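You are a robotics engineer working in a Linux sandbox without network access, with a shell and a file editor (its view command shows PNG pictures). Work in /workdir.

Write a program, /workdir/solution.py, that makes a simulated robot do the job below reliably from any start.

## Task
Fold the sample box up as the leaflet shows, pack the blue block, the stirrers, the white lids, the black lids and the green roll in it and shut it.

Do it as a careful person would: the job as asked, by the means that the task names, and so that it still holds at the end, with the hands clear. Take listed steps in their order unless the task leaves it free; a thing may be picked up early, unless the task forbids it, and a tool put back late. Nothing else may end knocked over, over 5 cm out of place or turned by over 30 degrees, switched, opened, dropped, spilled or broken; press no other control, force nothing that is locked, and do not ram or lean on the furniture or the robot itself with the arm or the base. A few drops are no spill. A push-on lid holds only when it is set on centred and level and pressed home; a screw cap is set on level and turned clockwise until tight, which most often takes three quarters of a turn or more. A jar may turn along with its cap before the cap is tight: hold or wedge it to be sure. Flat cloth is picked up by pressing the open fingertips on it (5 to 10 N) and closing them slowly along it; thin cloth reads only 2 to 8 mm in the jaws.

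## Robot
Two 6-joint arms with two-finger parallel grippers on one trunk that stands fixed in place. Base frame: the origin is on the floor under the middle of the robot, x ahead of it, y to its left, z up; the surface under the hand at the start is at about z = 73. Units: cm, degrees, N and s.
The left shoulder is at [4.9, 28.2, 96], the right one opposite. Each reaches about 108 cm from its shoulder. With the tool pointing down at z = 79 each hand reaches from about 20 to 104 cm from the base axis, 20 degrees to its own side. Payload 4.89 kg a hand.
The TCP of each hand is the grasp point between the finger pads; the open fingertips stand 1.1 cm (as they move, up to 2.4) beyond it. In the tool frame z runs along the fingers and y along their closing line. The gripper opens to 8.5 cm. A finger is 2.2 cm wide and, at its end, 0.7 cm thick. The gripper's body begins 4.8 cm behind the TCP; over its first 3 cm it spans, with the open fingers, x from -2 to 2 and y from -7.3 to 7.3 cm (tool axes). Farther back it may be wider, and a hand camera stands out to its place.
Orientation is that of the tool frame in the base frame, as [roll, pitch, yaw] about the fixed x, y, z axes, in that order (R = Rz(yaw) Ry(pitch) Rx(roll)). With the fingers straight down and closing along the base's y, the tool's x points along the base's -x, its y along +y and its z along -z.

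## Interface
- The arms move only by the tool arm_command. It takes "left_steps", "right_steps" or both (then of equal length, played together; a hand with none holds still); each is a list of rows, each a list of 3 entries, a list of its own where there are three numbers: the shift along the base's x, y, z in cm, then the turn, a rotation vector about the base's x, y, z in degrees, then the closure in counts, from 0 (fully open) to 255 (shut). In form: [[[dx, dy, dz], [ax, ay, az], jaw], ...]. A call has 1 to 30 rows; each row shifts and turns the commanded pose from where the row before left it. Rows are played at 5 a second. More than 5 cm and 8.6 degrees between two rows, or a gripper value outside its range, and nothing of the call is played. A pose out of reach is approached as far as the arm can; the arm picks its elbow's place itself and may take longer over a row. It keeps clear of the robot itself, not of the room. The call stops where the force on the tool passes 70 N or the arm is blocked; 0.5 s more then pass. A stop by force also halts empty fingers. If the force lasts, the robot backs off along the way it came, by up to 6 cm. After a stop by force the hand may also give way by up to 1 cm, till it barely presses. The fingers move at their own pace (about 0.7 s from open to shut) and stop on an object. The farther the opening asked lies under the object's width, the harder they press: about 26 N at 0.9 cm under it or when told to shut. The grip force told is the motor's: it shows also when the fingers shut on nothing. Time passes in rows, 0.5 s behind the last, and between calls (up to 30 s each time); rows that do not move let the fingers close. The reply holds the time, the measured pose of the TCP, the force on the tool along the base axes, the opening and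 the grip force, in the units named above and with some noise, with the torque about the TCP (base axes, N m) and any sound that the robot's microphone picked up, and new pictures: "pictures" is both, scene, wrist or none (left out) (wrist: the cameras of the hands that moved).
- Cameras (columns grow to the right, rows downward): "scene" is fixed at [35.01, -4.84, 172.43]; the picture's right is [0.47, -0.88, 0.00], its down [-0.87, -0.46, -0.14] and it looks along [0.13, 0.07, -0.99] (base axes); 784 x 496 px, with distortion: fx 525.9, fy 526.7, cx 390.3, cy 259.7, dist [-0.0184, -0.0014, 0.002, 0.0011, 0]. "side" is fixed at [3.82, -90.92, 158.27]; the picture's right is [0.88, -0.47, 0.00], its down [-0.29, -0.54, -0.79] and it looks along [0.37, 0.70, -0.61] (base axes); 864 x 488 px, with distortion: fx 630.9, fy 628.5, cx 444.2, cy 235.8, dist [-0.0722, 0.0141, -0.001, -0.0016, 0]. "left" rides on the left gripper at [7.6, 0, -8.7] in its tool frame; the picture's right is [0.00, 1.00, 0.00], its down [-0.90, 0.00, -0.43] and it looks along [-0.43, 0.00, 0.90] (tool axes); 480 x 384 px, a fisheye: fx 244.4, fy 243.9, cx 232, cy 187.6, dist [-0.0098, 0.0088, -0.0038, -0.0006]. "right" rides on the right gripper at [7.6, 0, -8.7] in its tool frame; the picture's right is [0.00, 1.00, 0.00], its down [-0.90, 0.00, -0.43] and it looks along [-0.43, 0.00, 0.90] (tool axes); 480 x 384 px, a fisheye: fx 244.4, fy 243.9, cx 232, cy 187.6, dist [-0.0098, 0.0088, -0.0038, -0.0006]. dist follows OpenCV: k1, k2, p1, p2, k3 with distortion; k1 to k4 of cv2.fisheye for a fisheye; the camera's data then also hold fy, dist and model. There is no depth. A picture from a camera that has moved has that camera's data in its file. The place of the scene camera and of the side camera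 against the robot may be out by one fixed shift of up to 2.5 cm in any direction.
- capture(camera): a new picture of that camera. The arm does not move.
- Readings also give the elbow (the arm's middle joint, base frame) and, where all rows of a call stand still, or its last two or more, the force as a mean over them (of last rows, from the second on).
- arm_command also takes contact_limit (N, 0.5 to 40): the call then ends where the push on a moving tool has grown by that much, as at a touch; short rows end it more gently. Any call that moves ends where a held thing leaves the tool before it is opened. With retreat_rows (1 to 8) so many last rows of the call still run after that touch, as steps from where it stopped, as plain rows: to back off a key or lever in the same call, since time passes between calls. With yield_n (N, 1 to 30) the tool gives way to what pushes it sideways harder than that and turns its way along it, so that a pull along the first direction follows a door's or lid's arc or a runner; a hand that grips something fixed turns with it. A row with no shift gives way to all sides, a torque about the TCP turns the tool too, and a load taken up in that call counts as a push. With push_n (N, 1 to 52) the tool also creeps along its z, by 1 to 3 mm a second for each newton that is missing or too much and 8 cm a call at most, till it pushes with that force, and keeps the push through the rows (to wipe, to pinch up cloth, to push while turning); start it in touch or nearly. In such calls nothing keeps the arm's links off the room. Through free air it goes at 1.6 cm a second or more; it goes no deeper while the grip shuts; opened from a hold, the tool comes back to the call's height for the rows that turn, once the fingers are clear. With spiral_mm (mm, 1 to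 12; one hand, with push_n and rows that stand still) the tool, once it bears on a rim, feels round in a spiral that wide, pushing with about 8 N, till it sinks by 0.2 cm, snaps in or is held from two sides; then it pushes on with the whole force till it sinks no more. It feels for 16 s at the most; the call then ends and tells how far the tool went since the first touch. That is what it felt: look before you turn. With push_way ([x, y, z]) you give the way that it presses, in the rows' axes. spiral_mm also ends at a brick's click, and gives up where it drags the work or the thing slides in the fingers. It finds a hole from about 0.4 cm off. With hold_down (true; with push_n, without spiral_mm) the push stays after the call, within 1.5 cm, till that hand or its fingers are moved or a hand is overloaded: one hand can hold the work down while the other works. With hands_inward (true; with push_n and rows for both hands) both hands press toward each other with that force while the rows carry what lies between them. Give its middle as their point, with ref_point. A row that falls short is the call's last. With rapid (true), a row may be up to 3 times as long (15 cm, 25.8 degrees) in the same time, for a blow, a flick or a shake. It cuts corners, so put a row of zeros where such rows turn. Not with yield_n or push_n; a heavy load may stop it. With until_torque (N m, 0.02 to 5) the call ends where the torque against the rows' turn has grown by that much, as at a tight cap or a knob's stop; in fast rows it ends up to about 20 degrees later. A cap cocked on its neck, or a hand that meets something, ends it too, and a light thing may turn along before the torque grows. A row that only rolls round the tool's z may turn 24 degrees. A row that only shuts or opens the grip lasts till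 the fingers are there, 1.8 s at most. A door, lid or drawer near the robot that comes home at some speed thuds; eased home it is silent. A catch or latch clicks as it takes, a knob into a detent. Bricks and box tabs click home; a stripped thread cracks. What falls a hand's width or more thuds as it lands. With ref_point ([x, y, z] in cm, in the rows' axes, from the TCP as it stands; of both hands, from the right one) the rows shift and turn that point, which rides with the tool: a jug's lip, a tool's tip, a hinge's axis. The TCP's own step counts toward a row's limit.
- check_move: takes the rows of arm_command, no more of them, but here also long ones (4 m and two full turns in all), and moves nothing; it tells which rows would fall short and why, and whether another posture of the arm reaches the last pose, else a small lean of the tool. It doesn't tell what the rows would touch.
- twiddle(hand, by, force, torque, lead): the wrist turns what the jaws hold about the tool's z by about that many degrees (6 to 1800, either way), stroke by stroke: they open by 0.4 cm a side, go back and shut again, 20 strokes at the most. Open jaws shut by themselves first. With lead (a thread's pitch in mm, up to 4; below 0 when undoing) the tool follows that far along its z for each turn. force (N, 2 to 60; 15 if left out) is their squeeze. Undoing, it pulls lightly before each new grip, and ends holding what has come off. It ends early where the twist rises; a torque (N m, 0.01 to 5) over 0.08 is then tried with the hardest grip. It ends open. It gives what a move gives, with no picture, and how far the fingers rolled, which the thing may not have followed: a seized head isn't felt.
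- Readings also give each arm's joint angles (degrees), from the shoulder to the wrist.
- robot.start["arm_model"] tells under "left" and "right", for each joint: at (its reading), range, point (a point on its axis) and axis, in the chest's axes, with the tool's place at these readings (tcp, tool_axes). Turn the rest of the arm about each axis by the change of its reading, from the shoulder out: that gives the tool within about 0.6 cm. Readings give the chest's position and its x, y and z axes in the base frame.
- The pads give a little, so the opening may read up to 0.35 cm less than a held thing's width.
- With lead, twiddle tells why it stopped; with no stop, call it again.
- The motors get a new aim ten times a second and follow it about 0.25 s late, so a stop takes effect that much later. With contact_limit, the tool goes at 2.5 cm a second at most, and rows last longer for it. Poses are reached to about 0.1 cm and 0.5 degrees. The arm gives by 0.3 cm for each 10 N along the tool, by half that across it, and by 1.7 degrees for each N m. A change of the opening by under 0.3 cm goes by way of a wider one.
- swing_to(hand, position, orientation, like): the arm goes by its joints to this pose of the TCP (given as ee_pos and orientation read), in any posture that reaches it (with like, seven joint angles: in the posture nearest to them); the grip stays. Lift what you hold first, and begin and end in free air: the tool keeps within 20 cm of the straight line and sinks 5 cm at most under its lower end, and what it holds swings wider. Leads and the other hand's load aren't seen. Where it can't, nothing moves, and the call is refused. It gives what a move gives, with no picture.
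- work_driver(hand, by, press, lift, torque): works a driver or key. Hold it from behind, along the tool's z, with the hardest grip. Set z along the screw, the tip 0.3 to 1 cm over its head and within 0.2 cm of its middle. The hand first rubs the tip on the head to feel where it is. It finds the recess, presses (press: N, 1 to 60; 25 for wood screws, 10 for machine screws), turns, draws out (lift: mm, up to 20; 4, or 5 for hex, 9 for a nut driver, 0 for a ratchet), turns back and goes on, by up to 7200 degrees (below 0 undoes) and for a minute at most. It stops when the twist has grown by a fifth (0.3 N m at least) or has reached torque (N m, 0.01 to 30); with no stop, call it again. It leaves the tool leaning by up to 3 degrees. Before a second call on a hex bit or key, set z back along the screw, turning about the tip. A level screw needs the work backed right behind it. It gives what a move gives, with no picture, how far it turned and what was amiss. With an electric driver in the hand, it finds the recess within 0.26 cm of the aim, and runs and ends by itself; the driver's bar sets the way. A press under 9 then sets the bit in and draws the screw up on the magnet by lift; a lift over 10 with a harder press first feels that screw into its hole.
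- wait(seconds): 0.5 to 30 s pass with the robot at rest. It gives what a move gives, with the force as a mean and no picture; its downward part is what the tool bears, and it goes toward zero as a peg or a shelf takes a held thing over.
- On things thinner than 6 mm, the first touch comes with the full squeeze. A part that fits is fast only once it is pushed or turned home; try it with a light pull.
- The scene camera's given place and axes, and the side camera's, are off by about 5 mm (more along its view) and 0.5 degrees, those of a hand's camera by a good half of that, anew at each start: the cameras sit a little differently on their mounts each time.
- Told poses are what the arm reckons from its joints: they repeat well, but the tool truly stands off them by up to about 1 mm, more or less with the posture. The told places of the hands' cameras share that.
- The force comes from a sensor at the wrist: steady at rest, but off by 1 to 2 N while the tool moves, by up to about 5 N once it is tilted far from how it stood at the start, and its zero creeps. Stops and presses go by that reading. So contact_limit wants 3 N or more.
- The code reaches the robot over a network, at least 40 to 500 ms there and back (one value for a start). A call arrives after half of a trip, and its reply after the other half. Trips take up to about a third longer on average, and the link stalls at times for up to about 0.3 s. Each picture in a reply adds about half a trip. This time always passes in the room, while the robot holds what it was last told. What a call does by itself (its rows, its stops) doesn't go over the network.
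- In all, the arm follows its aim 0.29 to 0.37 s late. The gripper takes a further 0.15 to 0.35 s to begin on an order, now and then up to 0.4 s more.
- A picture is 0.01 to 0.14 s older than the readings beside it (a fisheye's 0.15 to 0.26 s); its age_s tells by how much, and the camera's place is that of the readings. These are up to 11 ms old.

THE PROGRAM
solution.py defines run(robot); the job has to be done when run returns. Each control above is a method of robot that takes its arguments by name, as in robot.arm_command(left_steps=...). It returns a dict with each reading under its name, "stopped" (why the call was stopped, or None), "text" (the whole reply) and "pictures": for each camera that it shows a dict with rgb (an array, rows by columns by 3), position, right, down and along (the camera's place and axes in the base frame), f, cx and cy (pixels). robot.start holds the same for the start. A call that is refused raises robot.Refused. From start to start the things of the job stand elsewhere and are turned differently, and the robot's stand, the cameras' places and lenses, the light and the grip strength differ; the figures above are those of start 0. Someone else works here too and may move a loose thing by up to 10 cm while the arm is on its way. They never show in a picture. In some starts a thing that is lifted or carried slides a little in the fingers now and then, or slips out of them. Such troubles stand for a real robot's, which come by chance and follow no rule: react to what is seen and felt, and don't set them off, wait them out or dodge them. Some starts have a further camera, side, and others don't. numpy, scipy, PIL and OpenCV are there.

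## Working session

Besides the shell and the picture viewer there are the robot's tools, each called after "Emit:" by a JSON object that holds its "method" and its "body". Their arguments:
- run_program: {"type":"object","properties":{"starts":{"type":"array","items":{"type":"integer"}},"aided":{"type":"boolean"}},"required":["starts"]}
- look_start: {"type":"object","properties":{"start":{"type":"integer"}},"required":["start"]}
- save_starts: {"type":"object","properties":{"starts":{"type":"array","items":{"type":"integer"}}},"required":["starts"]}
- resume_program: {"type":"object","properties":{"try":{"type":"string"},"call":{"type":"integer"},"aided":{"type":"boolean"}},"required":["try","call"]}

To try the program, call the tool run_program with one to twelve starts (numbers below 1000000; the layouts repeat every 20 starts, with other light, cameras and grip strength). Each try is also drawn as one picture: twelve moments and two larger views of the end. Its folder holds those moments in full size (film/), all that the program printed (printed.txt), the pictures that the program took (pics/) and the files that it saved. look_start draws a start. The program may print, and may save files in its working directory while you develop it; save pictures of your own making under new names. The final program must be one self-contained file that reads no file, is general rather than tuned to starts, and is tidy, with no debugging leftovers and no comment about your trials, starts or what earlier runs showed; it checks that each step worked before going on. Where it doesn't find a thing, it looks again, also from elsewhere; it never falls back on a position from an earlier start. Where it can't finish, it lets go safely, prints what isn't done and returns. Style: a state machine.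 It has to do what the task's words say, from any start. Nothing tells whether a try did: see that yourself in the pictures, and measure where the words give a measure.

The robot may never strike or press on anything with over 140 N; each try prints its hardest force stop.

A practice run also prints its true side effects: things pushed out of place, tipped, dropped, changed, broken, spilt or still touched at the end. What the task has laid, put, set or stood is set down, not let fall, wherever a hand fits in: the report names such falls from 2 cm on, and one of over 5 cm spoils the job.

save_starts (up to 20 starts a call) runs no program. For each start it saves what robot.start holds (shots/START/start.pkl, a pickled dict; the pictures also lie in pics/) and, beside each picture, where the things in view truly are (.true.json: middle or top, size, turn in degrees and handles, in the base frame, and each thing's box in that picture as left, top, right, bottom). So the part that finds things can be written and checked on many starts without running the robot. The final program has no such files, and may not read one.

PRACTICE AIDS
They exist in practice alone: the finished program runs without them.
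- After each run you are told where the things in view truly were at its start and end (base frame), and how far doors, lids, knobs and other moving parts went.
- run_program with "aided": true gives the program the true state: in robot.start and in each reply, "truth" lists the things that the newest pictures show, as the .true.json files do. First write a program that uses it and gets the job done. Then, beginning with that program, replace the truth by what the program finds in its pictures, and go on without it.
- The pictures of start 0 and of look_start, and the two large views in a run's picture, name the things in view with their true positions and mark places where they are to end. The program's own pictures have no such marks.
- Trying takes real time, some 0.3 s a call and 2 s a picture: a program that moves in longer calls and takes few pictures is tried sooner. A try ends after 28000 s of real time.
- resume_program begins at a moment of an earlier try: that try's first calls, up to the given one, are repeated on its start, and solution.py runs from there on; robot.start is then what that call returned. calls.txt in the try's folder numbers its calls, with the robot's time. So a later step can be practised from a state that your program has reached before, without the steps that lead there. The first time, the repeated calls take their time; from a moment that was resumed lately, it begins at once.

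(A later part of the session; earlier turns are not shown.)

```bash
cd /workdir && cat dev/p4_*.py dev/p5_*.py
```

```text
def ramp(value, low, high):
    return np.clip((value - low) / (high - low), 0, 1)


def tones(rgb):
    """Warmth, greenness and lightness; the first two don't change with shade."""
    red, green, blue = np.moveaxis(np.log(rgb + 4), -1, 0)
    return np.stack([red - blue, green - (red + blue) / 2, (red + green + blue) / 3], -1)


def gripper_blocks(width):
    """Blocks that wrap the gripper, in its tool frame."""
    tip, half = tip_reach(width), width / 2
    spans = [((-1.3, 1.3), (half - 0.2, half + 1.1), (tip - 4, tip + 0.2)),
             ((-1.6, 1.6), (half - 0.2, half + 3.3), (tip - 6, tip - 2.6)),
             ((-2.2, 2.2), (min(half, 1.0) - 1, 7.4), (-7.5, tip - 5.2))]
    return [np.array(list(itertools.product(*span))) * [1, sign, 1] for span in spans for sign in (1, -1)]


class View:
    """A hand camera's picture. The mount is the camera's own small shift and turn from its told place."""

    def __init__(self, name, picture, mount, grippers=()):
        self.name, self.picture, self.mount = name, picture, mount
        self.axes = np.array([picture["right"], picture["down"], picture["along"]], float).T
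        self.position = np.array(picture["position"], float)
        self.rgb = cv2.GaussianBlur(picture["rgb"].astype(np.float32), (0, 0), 0.6)
        self.tones = tones(cv2.GaussianBlur(self.rgb, (0, 0), 0.7))
        self.clear = np.ones(self.rgb.shape[:2], np.float32)
        rows, columns = np.indices(self.clear.shape)
        self.clear[np.hypot(columns - picture["cx"], rows - picture["cy"]) > picture["f"]] = 0
        for tcp, axes, width in grippers:
            for block in gripper_blocks(width):
                self.hide(tcp + block @ axes.T)

    def hide(self, corners):
        edges = np.concatenate([np.linspace(a, b, 4) for a, b in itertools.combinations(corners, 2)])
        edges = edges[(edges - self.position) @ self.axes[:, 2] > 0.5]
        if len(edges) > 2:
            cv2.fillConvexPoly(self.clear, cv2.convexHull(self.project(edges).round().astype(np.int32)), 0)

    def project(self, points, mount=None):
        mount, p = self.mount if mount is None else mount, self.picture
        x, y, z = np.moveaxis(((points - self.position) @ self.axes - mount[:3]) @ turn(mount[3:]), -1, 0)
        r = np.hypot(x, y) + 1e-9
        angle = np.minimum(np.arctan2(r, z), 1.5)
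        scale = angle * np.polyval([*p["dist"][::-1], 1], angle ** 2) / r
        return np.stack([p["f"] * x * scale + p["cx"], p["fy"] * y * scale + p["cy"]], -1)

    @staticmethod
    def read(image, pixels):
        """The image at these pixels, and 0 outside it."""
        flat = pixels.reshape(-1, 2).astype(np.float32)
        padded = np.vstack([flat, np.zeros((1024 - len(flat) % 1024, 2), np.float32)]).reshape(-1, 1024, 2)
        values = cv2.remap(image, padded, None, cv2.INTER_LINEAR)
        return values.reshape(-1, *image.shape[2:])[:len(flat)].reshape(pixels.shape[:-1] + image.shape[2:])

    def table_tone(self):
        """The table's warmth and greenness: it is the less green of the two warm things that fill the work area."""
        grid = np.array(list(itertools.product(range(24, 72), range(-24, 25), [TABLE_Z])))
        pixels = self.project(grid)
        seen = self.read(self.tones, pixels)[self.read(self.clear, pixels) > 0.99]
        seen = seen[(seen[:, 0] > np.percentile(seen[:, 0], 80) - 0.2) & (seen[:, 2] > 3.2)]
        low, high = np.percentile(seen[:, 1], [8, 92])
        return np.median(seen[seen[:, 1] <= max((low + high) / 2, low + 0.03)], 0)[:2]

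    def classify(self, table_tone):
        """Maps, from 0 to 1, of how much each pixel looks like table, card and the items' colours."""
        warm, green = self.tones[..., 0] - table_tone[0], self.tones[..., 1] - table_tone[1]
        wood = ramp(abs(warm - 0.05), 0.3, 0.2) * ramp(abs(green), 0.05, 0.025)
        lit = (wood > 0.8) & (self.clear > 0) & (self.tones[..., 2] > 3.2)
        light = self.tones[..., 2] - (np.median(self.tones[..., 2][lit]) if lit.sum() > 500 else 4.4)
        grey = ramp(warm, -0.16, -0.26) * ramp(warm, -0.7, -0.55) * ramp(green, 0.1, 0.06)
        shade = tones(self.rgb)[..., 2]
        stripes = cv2.GaussianBlur(abs(shade - cv2.GaussianBlur(shade, (0, 0), 2.5)), (0, 0), 2.0)
        cream = ramp(green, 0.015, 0.04) * ramp(warm, -0.42, -0.3) * ramp(light, -0.9, -0.5)
        maps = {
            "table": wood * ramp(light, -1.1, -0.8) * ramp(light, 0.65, 0.45),
            "card": ramp(green, 0.025, 0.055) * ramp(green, 0.24, 0.17) * ramp(warm, -0.27, -0.17) * ramp(light, -1.7, -1.3),
            "sticks": cv2.GaussianBlur(cream, (0, 0), 1.0) * ramp(stripes, 0.015, 0.035),
            "blue": ramp(warm, -0.48, -0.62) * ramp(green, 0.14, 0.08) * ramp(light, -1.3, -1.0),
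            "white": grey * ramp(light, 0.25, 0.5),
            "black": np.maximum(grey * ramp(light, 0.6, 0.35), ramp(light, -0.8, -1.1)),
            "green": ramp(green, 0.07, 0.15) * ramp(warm, -0.1, -0.25),
            "yellow": ramp(green, 0.14, 0.22) * ramp(warm, 0.15, 0.35),
        }
        maps["ground"] = np.maximum(maps["table"], maps["card"])
        self.maps = {key: value.astype(np.float32) for key, value in maps.items()}
        return self

    def vote(self, colour, points):
        """1 where the points have that colour, -1 where they have another, 0 where they aren't seen."""
        return self.read((2 * self.maps[colour] - 1) * self.clear, self.project(points))

    def mask_of(self, outlines):
        mask = np.zeros_like(self.clear)
        for outline in outlines:
            cv2.fillPoly(mask, [(16 * self.project(outline)).round().astype(np.int32)], 1, shift=4)
        return mask


MOUNT_SPREAD = np.array([0.25, 0.25, 0.4, 0.3, 0.3, 0.3])
LOOSE = np.array([2.0, 2.0, 5.0])
TIGHT = np.array([0.05, 0.05, 0.15])
CREASE_SPREAD = 2.0
Fit = namedtuple("Fit", "pose angles share")


def placed(points, poses):
    """Points of a thing on the table at each of the poses (x, y, yaw)."""
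    poses = np.asarray(poses, float)[..., None, :]
    c, s = cos(poses[..., 2]), sin(poses[..., 2])
    u, v, z = np.asarray(points, float).T
    x, y = poses[..., 0] + c * u - s * v, poses[..., 1] + s * u + c * v
    return np.stack([x, y, np.broadcast_to(z + TABLE_Z, x.shape)], -1)


def pose_grid(middle, shift, step, spin, spin_step):
    shifts, spins = np.arange(-shift, shift + 1e-6, step), np.arange(-spin, spin + 1e-6, spin_step)
    return np.asarray(middle) + np.array(list(itertools.product(shifts, shifts, spins)))


def best_pose(score, around, shift, step, spin, spin_step):
    """Searches a grid of poses, then finer grids round the best of them."""
    poses = pose_grid(around, shift, step, spin, spin_step)
    for keep in (8, 1):
        scores = np.concatenate([score(part) for part in np.array_split(poses, len(poses) // 2000 + 1)])
        step, spin_step = step / 3, spin_step / 3
        poses = np.vstack([pose_grid(pose, 2 * step, step, 2 * spin_step * bool(spin), spin_step)
                           for pose in poses[np.argsort(-scores)[:keep]]])
    scores = score(poses)
    return poses[scores.argmax()], scores.max()


def search_box(views, angles, around, shift, spin):
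    """The pose at which card is seen on the box and none round it."""
    panels = folded(angles).values()
    on = np.vstack([panel.rim.mean(0) + part * (panel.rim[::every] - panel.rim.mean(0))
                    for panel in panels for part, every in ((0.8, 8), (0.4, 18))])
    ring = np.vstack([panel.rim + 1.5 * way for panel in panels
                      for way in (panel.out, panel.normal, -panel.normal)])[::5] * [1, 1, 0]
    rings = []
    for view in views:
        covered = cv2.dilate(view.mask_of(placed(panel.rim, around) for panel in panels), np.ones((5, 5)))
        rings.append(ring[view.read(covered, view.project(placed(ring, around))) == 0])

    def score(poses):
        return sum(view.vote("card", placed(on, poses)).mean(-1) - view.vote("card", placed(off, poses)).mean(-1)
                   for view, off in zip(views, rings))

    return best_pose(score, around, shift, 3.0, spin, 10.0)[0]


def rim_points(angles):
    """The points of all panels' rims in one array, with the way along the rim and the panel's normal at each."""
    return np.hstack([[(rim + np.roll(rim, -1, 0)) / 2, np.cross(normal, out), np.broadcast_to(normal, rim.shape)]
                      for rim, out, normal in folded(angles).values()])


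def outline_points(view, angles, pose):
    """Which rim points the view should show against the table, their offsets to the card's face and their ways out."""
    mask = view.mask_of(placed(panel.rim, pose) for panel in folded(angles).values())
    mask = cv2.morphologyEx(mask, cv2.MORPH_CLOSE, np.ones((7, 7)))
    camera = Frame(*pose[:2], TABLE_Z, pose[2]).to_local(view.position)
    rim, along, normal = rim_points(angles)
    offsets = MID * normal * np.sign(((camera - rim) * normal).sum(1, keepdims=True))
    pixels = view.project(placed(rim + offsets, pose))
    along = view.project(placed(rim + offsets + 0.1 * along, pose)) - pixels
    length = np.linalg.norm(along, axis=1, keepdims=True)
    out = along[:, ::-1] * [1, -1] / (length + 1e-9)
    out[view.read(mask, pixels + 4 * out) > 0.5] *= -1
    inner, near, far = (view.read(mask, pixels + k * out) for k in (-4, 2, 6))
    free = (inner > 0.5) & (near < 0.5) & (far < 0.5) & (length[:, 0] > 0.15)
    free &= np.min([view.read(view.clear, pixels + k * out) for k in (-6, 0, 6)], 0) > 0.99
    return np.flatnonzero(free), offsets[free], out[free]


def find_edges(view, pixels, normals, reach, inside):
    """The pixels, within reach along the normals, at which a thing ends, and whether such an end was seen."""
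    steps = np.arange(-reach - 5, reach + 5.1, 0.5)
    lines = pixels[:, None] + steps[:, None] * normals[:, None]
    lines = lines[:, :, None] + np.array([-1.5, 0, 1.5])[:, None] * (normals[:, ::-1] * [1, -1])[:, None, None]
    rgb, thing = view.read(view.rgb, lines).mean(2), view.read(inside, lines).mean(2)
    index = np.arange(10, len(steps) - 10)

    def mean(profile, offsets):
        return np.mean([profile[:, index + k] for k in offsets], 0)

    ends = ramp(mean(thing, range(-9, -2)) - mean(thing, range(3, 10)), 0.2, 0.7)
    step = np.linalg.norm(mean(rgb, (-1, -2, -3)) - mean(rgb, (1, 2, 3)), axis=-1) * ends
    best, rows = np.clip(step.argmax(1), 1, len(index) - 2), np.arange(len(pixels))
    before, peak, after = (step[rows, best + k] for k in (-1, 0, 1))
    fine = np.clip((after - before) / (4 * peak - 2 * before - 2 * after + 1e-6), -0.5, 0.5)
    edges = pixels + (steps[index[best]] + 0.5 * fine)[:, None] * normals
    return edges, (peak > 5) & (peak >= np.maximum(before, after))


def settle_fit(misses, start, spread):
    """Least squares that pays little heed to large misses (pixels); the values keep near 0 by their spread."""
    values = np.array(start, float)
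    for tolerance in (4.0, 2.0, 1.0, 1.0):
        miss = misses(values)
        slopes = np.array([(misses(values + 1e-3 * unit) - miss) / 1e-3 for unit in np.eye(len(values))]).T
        weights = 1 / (1 + (miss / tolerance) ** 2) ** 2
        normal = slopes.T @ (weights[:, None] * slopes) + np.diag(1 / spread ** 2)
        values -= np.linalg.solve(normal, slopes.T @ (weights * miss) + values / spread ** 2)
    return values


def fit_box(views, angles, pose, spread, calibrate=False):
    """Fits the box's outline to the views, by its pose and the creases that are neither flat nor locked."""
    loose = [name for name, angle in angles.items() if angle not in (0, 90)]
    mounts = {view.name: view.mount for view in views} if calibrate else {}
    spread = np.concatenate([spread, [CREASE_SPREAD] * len(loose)] + [MOUNT_SPREAD] * len(mounts))
    values = np.concatenate([np.zeros(3 + len(loose)), *mounts.values()])

    def shape(values):
        return {**angles, **{name: angles[name] + change for name, change in zip(loose, values[3:])}}

    def misses(values):
        points = placed(rim_points(shape(values))[0], pose + values[:3])
        trial = dict(zip(mounts, values[3 + len(loose):].reshape(-1, 6)))
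        return np.concatenate([((view.project(points[index] + offsets, trial.get(view.name)) - edges) * normals).sum(1)
                               for view, index, offsets, normals, edges in marks])

    for reach in (10, 5, 3):
        marks, wanted, now = [], 0, pose + values[:3]
        points = placed(rim_points(shape(values))[0], now)
        for view in views:
            index, offsets, normals = outline_points(view, shape(values), now)
            offsets = offsets @ rot_z(now[2]).T
            edges, seen = find_edges(view, view.project(points[index] + offsets), normals, reach, view.maps["card"])
            marks.append((view, index[seen], offsets[seen], normals[seen], edges[seen]))
            wanted += len(index)
        values = settle_fit(misses, values, spread)
        for mount, value in zip(mounts.values(), values[3 + len(loose):].reshape(-1, 6)):
            mount[:] = value
    return Fit(pose + values[:3], shape(values), np.sum(abs(misses(values)) < 2.0) / max(wanted, 20))


def crease_range(views, angles, pose, name):
    """The least and the greatest angle of a crease at which the box covers the card that is seen."""
    trials = np.arange(-40 if name.endswith("ear") else 0, 121, 2)
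    scores = np.zeros(len(trials))
    votes = [(2 * view.maps["card"] - 1) * view.clear for view in views]
    for k, angle in enumerate(trials):
        rims = [placed(panel.rim, pose) for panel in folded({**angles, name: angle}).values()]
        scores[k] = sum((view.mask_of(rims) * vote).sum() for view, vote in zip(views, votes))
    likely = trials[scores >= scores.max() - 25 - 0.04 * np.ptp(scores)]
    return likely.min(), likely.max()


def search_item(view, item, around, shift, level):
    """The likeliest pose of an item that lies at this level, and how well it matches, up to 1."""
    ring = item.outline(0.9, level + item.height / 2)[0][::2]

    def score(poses):
        marks = [view.vote(colour, placed(points + [0, 0, level], poses)).mean(-1) for colour, points in item.marks]
        beside = placed(ring, poses)
        ends = np.minimum(1, 0.4 - view.vote(item.marks[0][0], beside).mean(-1))
        stands = np.minimum(1, 0.6 + view.vote("ground", beside).mean(-1))
        return (np.min([*marks, ends, stands], 0) + np.mean([*marks, ends, stands], 0)) / 2

    return best_pose(score, (*around[:2], 0), shift, 0.9, 0 if item.round else 90, 30.0)


def fit_item(view, item, pose, level, level_spread=0.001):
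    """Fits the item's outline, along its foot on the camera's side and along its top elsewhere. Returns pose and level."""
    pose, values, (points, out) = np.array(pose, float), np.zeros(4), item.outline(0.0, level)
    inside = np.max([1 - view.maps["ground"]] + [view.maps[colour] for colour, _ in item.marks], 0)
    far = ((view.position - placed(points, pose)) * (placed(points + out, pose) - placed(points, pose))).sum(1) < 0
    rim = points + np.outer(far, [0, 0, item.height])

    def pixels_of(points, values):
        return view.project(placed(points + [0, 0, values[3]], pose + values[:3]))

    def misses(values):
        return ((pixels_of(rim, values) - edges) * normals).sum(1)[seen]

    for reach in (7, 3):
        pixels = pixels_of(rim, values)
        along = pixels_of(rim + 0.1 * np.cross([0, 0, 1], out), values) - pixels
        normals = along[:, ::-1] * [1, -1] / np.linalg.norm(along, axis=1, keepdims=True)
        normals *= np.sign(((pixels_of(rim + 0.1 * out, values) - pixels) * normals).sum(1))[:, None]
        edges, seen = find_edges(view, pixels, normals, reach, inside)
        seen &= view.read(view.clear, pixels + 4 * normals) > 0.99
        values = settle_fit(misses, values, np.array([0.2, 0.2, 0.01 if item.round else 5.0, level_spread]))
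    return pose + values[:3], level + values[3]
```

```bash
cd /workdir && cat dev/p6_*.py dev/p7_*.py
```

```text
WORK_AREA = (50.0, 0.0, 0.0)
SURE_SHARE = 0.5  # so much of the box's outline has to be seen


class Scene:
    """What the hand cameras have shown: the box's pose and creases, and the items' poses."""

    def __init__(self, robot, arms):
        self.robot, self.arms = robot, arms
        self.mounts = {hand: np.zeros(6) for hand in HANDS}
        self.table_tones = {}
        self.views, self.wide_views = [], []
        self.pose, self.level, self.angles = None, TABLE_Z, {}
        self.items = packing_list()

    @property
    def box(self):
        return Frame(*self.pose[:2], self.level, self.pose[2])

    def take(self, hands=HANDS):
        grippers = [(*self.arms.pose(hand), self.arms.opening(hand)) for hand in HANDS]
        self.views = []
        for hand in hands:
            view = View(hand, self.robot.capture(camera=hand)["pictures"][hand], self.mounts[hand], grippers)
            if hand not in self.table_tones:
                self.table_tones[hand] = view.table_tone()
            self.views.append(view.classify(self.table_tones[hand]))

    def find_box(self, shapes):
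        """Searches for the box in each of its possible shapes; returns whether it was found."""
        where = (WORK_AREA, 24, 180) if self.pose is None else (self.pose, 12, 40)
        fits = [fit_box(self.views, angles, search_box(self.views, angles, *where), LOOSE) for angles in shapes]
        fit = max(fits, key=lambda one: one.share)
        if fit.share >= SURE_SHARE:
            self.pose = fit.pose
        return fit.share >= SURE_SHARE

    def best_fit(self, shapes):
        return max((fit_box(self.views, angles, self.pose, TIGHT) for angles in shapes), key=lambda fit: fit.share)

    def follow_box(self, shapes):
        """Updates the box's pose from the newest views; returns how far it has moved."""
        before, fit = self.pose, self.best_fit(shapes)
        if fit.share >= SURE_SHARE:
            self.pose = fit.pose
        elif not self.find_box(shapes):
            raise Failed("the box is out of sight")
        return np.linalg.norm((self.pose - before) * [1, 1, 0.2])

    def read_creases(self, angles, names):
        """Takes over the angles, with the named creases as near to them as the views allow."""
        for name in names:
            angles = {**angles, name: np.clip(angles.get(name, 0), *crease_range(self.views, angles, self.pose, name))}
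        fitted = self.best_fit([angles]).angles
        self.angles = {**angles, **{name: fitted[name] for name in names}}

    def level_at(self, place):
        u, v, _ = self.box.to_local([*place[:2], 0])
        return CARD if abs(u) < END_U and abs(v) < SIDE_V else 0.0

    def spot(self, item, around, shift):
        """Looks for an item round a place and takes over its pose; returns whether it was seen."""
        found = [(*search_item(view, item, around, shift, self.level_at(around)), view) for view in self.views]
        pose, match, view = max(found, key=lambda one: one[1] - 0.005 * np.linalg.norm(one[2].position[:2] - one[0][:2]))
        seen = match >= item.sure - (0.15 if shift < 4 else 0.0)
        if seen:
            item.pose = fit_item(view, item, pose, self.level_at(pose))[0]
        return seen

    def follow_item(self, item, shift=12):
        if item.pose is not None and (self.spot(item, item.pose, 1.8) or self.spot(item, item.pose, shift)):
            return True
        return item.pose is None and self.spot(item, WORK_AREA, 42)

    def local_outline(self, item, margin=0.0):
        """The u and v of points round the item."""
        return self.box.to_local(placed(item.outline(margin)[0], item.pose)).T[:2]

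    def bare(self, points, views):
        """Whether one of the views shows nothing but table or card at each of the points."""
        return np.max([view.vote("ground", points) for view in views], 0) > 0.2

    def obstacles(self, item):
        """Points on the box's raised panels and on the other items."""
        points = [placed(panel.rim[panel.rim[:, 2] > 0.8], self.pose) for panel in folded(self.angles).values()]
        points += [placed(other.outline(0.0, other.height)[0], other.pose)
                   for other in self.items if other is not item and other.pose is not None]
        return np.vstack(points + [[0, 0, 0]])


class Rig:
    """Both hands, moved in the box's frame. A hand goes by its side of the box: +1 is the left, seen from the front."""

    def __init__(self, robot):
        self.arms = Arms(robot)
        self.scene = Scene(robot, self.arms)
        self.holder = None
        self.felt_table = False

    @property
    def toward_robot(self):
        """The heading along the box that points toward the robot."""
        return 180 if cos(self.scene.pose[2]) > 0 else 0

    @property
    def front_side(self):
        """The side of the hand that is nearer to the box's front; the other one works at the lid."""
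        _, y, yaw = self.scene.pose
        leftward = FRONT_U * sin(yaw) - 0.4 * y * (cos(yaw) > 0)
        return 1 if leftward * cos(yaw) > 0 else -1

    def hand(self, side):
        return "left" if side * cos(self.scene.pose[2]) > 0 else "right"

    def tip(self, side):
        return self.scene.box.to_local(self.arms.tip(self.hand(side)))

    def felt(self, side):
        return self.arms.force(self.hand(side)) @ self.scene.box.axes

    def play(self, frame, tracks, **options):
        """Moves the named hands. Only a touch that was asked for may end the move early."""
        if self.holder in tracks:
            self.arms.unpress(self.holder)
            self.holder = None
        stopped = self.arms.move(frame, tracks, **options)
        if stopped and ("contact_limit" not in options or "left the tool" in stopped):
            raise Failed(stopped)

    def move(self, tracks, **options):
        self.play(self.scene.box, {self.hand(side): ways for side, ways in tracks.items()}, **options)

    def go(self, side, *ways, **options):
        self.move({side: list(ways)}, **options)

    def press(self, side, newtons):
        self.arms.settle(self.hand(side))
        self.arms.press(self.hand(side), newtons)
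        self.holder = self.hand(side)

    def above(self, hand, frame, height=HIGH, widen=0.0):
        """The waypoint straight above a hand."""
        x, y, z = frame.to_local(self.arms.tip(hand))
        width = min(OPEN, self.arms.width[hand] + widen)
        return Way([x, y, max(z, height)], frame.axes.T @ self.arms.aim[hand][1], width, 3.0)

    def rise(self, side, height=HIGH):
        return self.above(self.hand(side), self.scene.box, height)

    def withdraw(self):
        """Loosens both grips and lifts both hands straight up."""
        table = Frame(0, 0, TABLE_Z, 0)
        for hand in HANDS:
            loose = self.above(hand, table, 0.0, widen=3.0)
            loose.rest = 4
            self.play(table, {hand: [loose, self.above(hand, table, widen=3.0)]})

    def overlook(self, x=50.0, y=19.0, look=True):
        """Takes both hands high over the work area."""
        table = Frame(0, 0, TABLE_Z, 0)
        self.play(table, {hand: [self.above(hand, table), Way([x, y * side, 34], facing(90 * side), OPEN, 4.8, rest=2)]
                          for hand, side in zip(HANDS, (1, -1))})
        if look:
            self.scene.take()
            self.scene.wide_views = self.scene.views

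    def look(self, v=7.5, heading=None):
        """Takes a picture with each hand from above its side of the box."""
        self.move({side: [self.rise(side), Way([5, v * side, HIGH], facing(90 * side if heading is None else heading),
                                               OPEN, 4.8, rest=2)] for side in (1, -1)})
        self.scene.take()

    def hold(self, side, path, axes, newtons, worker, flattens=None):
        """One open hand comes down a path and pins the box; the other goes above its work and looks again."""
        ways = [Way([u, v * side, z], axes, OPEN) for u, v, z in [(*path[0][:2], HIGH), *path]]
        worker.rest = 1
        self.move({side: ways[:2], -side: [worker]})
        self.go(side, *ways[2:], contact_limit=15)
        if self.tip(side)[2] > 1.6:
            raise Failed("something lies under the holding hand")
        self.press(side, newtons)
        if not self.felt_table:
            self.scene.level += self.tip(side)[2] - 0.38
            self.felt_table = True
        self.scene.take([self.hand(-side)])
        if self.scene.follow_box([{**self.scene.angles, flattens: 0}]) > 0.7:
            raise Failed("the box has moved")

    def hold_floor(self, side, u, v, worker, newtons=26, axes=None):
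        axes = facing(90 * side, 10) if axes is None else axes
        self.hold(side, [(u, v, 5.5), (u, v, CARD + 0.4)], axes, newtons, worker)

    def hold_lid(self, side, worker):
        """Presses the lid flat with one finger and the floor with the other."""
        path = [(END_U + 8.3 * cos(a) - 4.6, 2.0, CARD + 0.3 + 8.3 * sin(a)) for a in (42, 28, 14, 0)]
        self.hold(side, path, facing(90 * side, 10), 45, worker, flattens="back wall")


def bite(rig, side, corner, out, length, newtons):
    """Brings the fingertips down beside an edge and pushes on it; returns the reach at which they push so hard."""
    reach = length - newtons / 30
    rig.go(side, corner(length + 0.7, 2.5, 4.0), corner(length + 0.7, 1.0, 1.5), corner(length + 0.7, -0.05, 0.6),
           corner(reach, -0.05, 0.5, 1))
    for _ in range(4):
        missing = newtons - rig.felt(side) @ out
        reach -= missing / 30
        if missing < 4 or missing < 0.3 * newtons and reach < length - newtons / 20:
            return reach
        rig.go(side, corner(reach, -0.05, 0.5, 1))
    raise Failed("the fingers found no edge to lift")


def bend_flap(rig, side, name, hinge, heading, length, angle, axes, width):
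    """Lifts a flat flap by friction on its edge, gets under it and bends it far enough over for its spring-back."""
    out = np.array([cos(heading), sin(heading), 0])

    def corner(reach, z, step=1.0, rest=0):
        return Way(np.array([*hinge, z]) + reach * out, axes, width, step, -PAD_HALF * out, rest)

    if rig.scene.angles.get(name, 0) < 8:
        tight = bite(rig, side, corner, out, length, 16)
        lift = [corner((tight + a / 400) * cos(a), (tight + a / 400) * sin(a)) for a in range(8, 65, 8)]
    else:
        lift = [corner(length + 0.6, 6.0, 4.0)]
    radius = length - 1.2
    under = [corner(length + 0.6, 0.9 * length + 0.4, 2.0), corner(length + 0.6, 0.5, 2.0)]
    up = [corner(length * cos(a) + 0.1, max(0.5, length * sin(a) - 1.2)) for a in (25, 37, 49, 61, 75)]
    over = [corner(radius * cos(a) + MID * sin(a), radius * sin(a) + MID - MID * cos(a)) for a in np.linspace(90, angle, 7)]
    over[-1].rest = 5
    back = [corner(-0.7 * radius, 0.7 * radius + 0.3, 1.5), corner(0, radius + 0.3, 1.5), corner(length * 0.6, 8, 3.0)]
    rig.go(side, *lift, *under, *up, *over, *back)


def fold_side(rig, side):
    axes = facing(90 * side)
    rig.hold_floor(-side, 0.0, 2.5, Way([0, 16.2 * side, HIGH], axes, OPEN))
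    bend_flap(rig, side, side_name(side) + " side", (0, side * SIDE_V), 90 * side, WALL, 168, axes, OPEN)


def fold_wing(rig, side):
    axes = facing(90 * side)
    rig.hold_lid(-side, Way([20.8, 15 * side, HIGH], axes, OPEN))
    rig.go(side, Way([20.8, 15 * side, 9], axes, 0))
    bend_flap(rig, side, side_name(side) + " wing", (20.8, side * LID_V), 90 * side, WING, 176, axes, 0)


def fold_lid_flap(rig):
    side, axes = -rig.front_side, facing(rig.toward_robot)
    rig.hold_lid(-side, Way([29, 4.5 * side, HIGH + 2], axes, OPEN))
    rig.go(side, Way([32.3, 4.5 * side, 9], axes, 0))
    bend_flap(rig, side, "flap", (FLAP_U + 0.05, 4.5 * side), 0, FLAP + 0.05, 145, axes, 0)


def fold_ear(rig, side, end):
    """Sweeps an ear round with the inner finger, then pinches it to its side wall."""
    axes, width, z = facing(rig.toward_robot), 5.0, 2.5

    def inner(along, inward, z, step=1.4):
        point = [end * (EAR_U + along), side * (SIDE_V - inward), z]
        return Way(point, axes, width, step, [0, -side * (width + PAD_THICK) / 2, 0])

    rig.hold_floor(-side, -0.5 * end + 0.5, 2.2, inner(1.8, -4.2, HIGH, 4.0))
    sweep = [inner(3.9 * cos(a), 3.9 * sin(a), z) for a in range(-60, 121, 20)]
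    pinch = [end * (EAR_U - 3.0), side * (SIDE_V - 0.8), z]
    rig.go(side, inner(1.8, -4.2, 6, 4.0), inner(1.8, -4.2, z, 2.0), *sweep, Way(pinch, axes, width, 1.0),
           Way(pinch, axes, 2.2, rest=5))
    rig.go(side, Way(pinch, axes, width, rest=4), *sweep[:-4:-1], inner(0.7, 3.9, 8, 2.5))


def lift_wall(rig, end):
    """Lifts the front or the back wall by friction on its side edge, so that it stays off the table."""
    side = -end * rig.front_side
    holder_u, width, newtons, angle, dodge = (-1.0, 1.5, 26, 72, 0.0) if end < 0 else (3.0, 0.6, 23, 54, 0.6)
    out = np.array([0, side, 0.0])

    def edge(reach, z, step=1.0, rest=0, a=0):
        axes = facing(90 * side, dodge * max(a - 30, 0), 180)
        pad = -PAD_HALF * out + (width + PAD_THICK) / 2 * axes[:, 1] * np.sign(axes[0, 1])
        return Way([end * (END_U + 4.3 * cos(a)), side * reach, z + 4.3 * sin(a)], axes, width, step, pad, rest)

    rig.hold_floor(-side, holder_u, 1.8, Way([end * 12, 12 * side, HIGH], facing(90 * side), OPEN), newtons=50)
    rig.go(side, edge(SIDE_V + 0.7, 9, 4.0))
    tight = bite(rig, side, edge, out, SIDE_V, newtons)
    arc = [edge(tight, 0, 0.7, 3 * (a == angle), a) for a in range(9, angle + 1, 9)]
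    rig.go(side, *arc, edge(SIDE_V + 1.0, 0, 1.0, a=angle), edge(SIDE_V + 6.0, 0.5, 3.0, a=angle))


def roll_front(rig):
    """Pushes the front wall up, rolls its inner wall over the ears and presses the tabs home."""
    side, camera = rig.front_side, np.sign(rig.toward_robot - 90)

    def behind(inward, z, width, turned=0, step=1.5, rest=0):
        reach = PAD_HALF * sin(turned) + (width / 2 + PAD_THICK) * cos(turned)
        return Way([inward - END_U - reach, 2 * side, z], facing((90 + camera * turned) * side), width, step, rest=rest)

    def astride(inward, z, width, step=0.8, rest=0):
        return Way([inward - END_U, 2 * side, z], facing(90 * side), width, step, rest=rest)

    rig.hold_floor(-side, 3.5, 1.5, Way([-15, 2 * side, HIGH], facing((90 + camera * 80) * side), OPEN), 30, facing(0, 18))
    rig.arms.heard = ""
    up = [behind(-10.2 * cos(a) - 0.1, 10.2 * sin(a) - 2.2 + a / 100, 0, min(80, 140 - 1.8 * a)) for a in range(22, 78, 11)]
    over = [behind(0.1 + 4.3 * sin(a), 4.9 + 4.0 * cos(a) + a / 200, OPEN, step=1.2) for a in range(0, 91, 15)]
    down = [behind(4.3, 3.6, OPEN, step=0.7), behind(4.35, 3.2, 6.5, step=0.6), behind(4.35, 2.8, 4.0, step=0.6, rest=1),
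            behind(4.35, 0.6, 4.0, step=0.8, rest=1)]
    rig.go(side, behind(-10.6, 10, 0, 80, 4.0), behind(-10.4, 1.4, 0, 80, 2.5), *up, behind(-2.0, 8.8, OPEN), *over, *down)
    rig.go(side, astride(1.2, 0.7, 3.0, 0.3), astride(0.8, 0.8, 2.2, 0.3), astride(0.35, 1.2, 0.0, 0.2, rest=3))
    rig.go(side, astride(0.35, 0.7, 0.0, 0.3, rest=1))
    rig.go(side, astride(0.35, 0.9, 3.7, rest=3), astride(0.35, 7, 3.7, 2.5), astride(0.7, 7, 0, rest=3))
    for z in (4.5, 4.3, 4.1):
        rig.go(side, astride(0.7, 5.6, 0), astride(0.7, z, 0, 0.3, rest=2))
        if "click" in rig.arms.heard:
            break


def pusher(side, v, u, z, step=1.8, rest=0):
    """The shut fingers behind the lid, by the edge that faces the box's front."""
    return Way([u, v * side, z], facing(90 * side, 15), 0, step, [-PAD_THICK, 0, 0], rest)


def raise_back(rig):
    """Pushes the back wall, with the lid on it, up against the ears and lets it come back."""
    side, reach = -rig.front_side, FLAP_U + FLAP + 0.2 - END_U

    def behind(a):
        return pusher(side, 5, END_U + reach * cos(a) + MID, max(2.0, reach * sin(a) - 2.2))

    rig.hold_floor(-side, 0.0, 4.0, Way([24, 7 * side, HIGH + 2], facing(90 * side, 15), OPEN), axes=facing(-90 * side, 15))
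    rig.go(side, pusher(side, 5, 31.3, HIGH, 4.0), pusher(side, 5, 31.3, 2.3, 3.0), *map(behind, range(12, 93, 8)),
           *map(behind, range(80, 31, -12)), pusher(side, 5, 29, 20, 3.0))


def shut_lid(rig):
    """One hand pins the front wall and guides the flap in behind it; the other swings the lid over."""
    side, angles = -rig.front_side, rig.scene.angles
    wall, bent = angles["back wall"], angles.get("lid", 0)
    guide = rot_x(15 * side) @ facing(180, 12)

    def post(z, step=4.0, u=-6.5):
        return Way([u, -6 * side, z], guide, 0, step, [PAD_HALF, 0, 0])

    def behind(a, clear=0.0, z=None, step=1.6):
        length = FLAP_U - LID_U + 0.2
        height = WALL * sin(a) + length * sin(a + bent) - 1.8 if z is None else z
        return pusher(side, 3, END_U + WALL * cos(a) + length * cos(a + bent) + MID + clear, max(2.0, height), step)

    def on_lid(a, step=1.6, rest=0):
        return pusher(side, 3, END_U - 12 * cos(a) + MID * sin(a), WALL + MID + 12 * sin(a) + MID * cos(a), step, rest)

    rig.move({-side: [post(HIGH), post(7.5)], side: [rig.rise(side, 22), behind(wall - 4, 1.5, 22, 4.0)]})
    rig.go(-side, post(5.5), contact_limit=15)
    rig.press(-side, 20)
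    if abs(rig.tip(-side)[2] - 4.9) > 0.7:
        raise Failed("the guiding hand missed the front wall")
    rig.go(side, behind(wall - 4, 1.5, step=3.0), *map(behind, np.linspace(wall, 90 - bent, 8)),
           *map(on_lid, range(85, 39, -9)))
    rig.go(side, on_lid(32), on_lid(24), on_lid(16), on_lid(8), contact_limit=25)
    if rig.tip(side)[2] > 7.3:
        raise Failed("the lid met something")
    rig.go(-side, post(6.0, 1.0, -7.2), post(9, 2.0, -12))
    rig.go(side, on_lid(0, 0.5), on_lid(-2, 0.3, rest=4), contact_limit=25)
    rig.go(side, on_lid(6, 0.5))


def room_lacking(rig, end):
    """How far the box has to slide away from one of its ends before the fingers can work there."""
    scene, edge = rig.scene, FRONT_U if end < 0 else FLAP_U + FLAP
    if end * cos(scene.pose[2]) < 0:
        return 21.0 - scene.box.to_base([edge, 0, 0])[0]
    for gap in np.arange(0.8, 4.0, 0.2):
        line = scene.box.to_base([[edge + end * gap, v, 0] for v in np.linspace(-7, 7, 15)])
        if scene.bare(line, scene.views).mean() < 0.8:
            return 4.2 - gap
    return 0.0


def slide_box(rig, shift):
    """Drags the box along its own u under one hand."""
    side = -rig.front_side
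    axes = facing(90 * side, 10)
    rig.hold_floor(side, 0.5, 0.0, Way([5, -16 * side, HIGH], facing(-90 * side), OPEN), newtons=32)
    u, v, z = rig.tip(side)
    rig.go(side, Way([u + shift + 0.25 * np.sign(shift), v, z - 32 * GIVE], axes, OPEN, 0.6, rest=2))
    rig.scene.pose = np.array([*rig.scene.box.to_base([shift, 0, 0])[:2], rig.scene.pose[2]])
```

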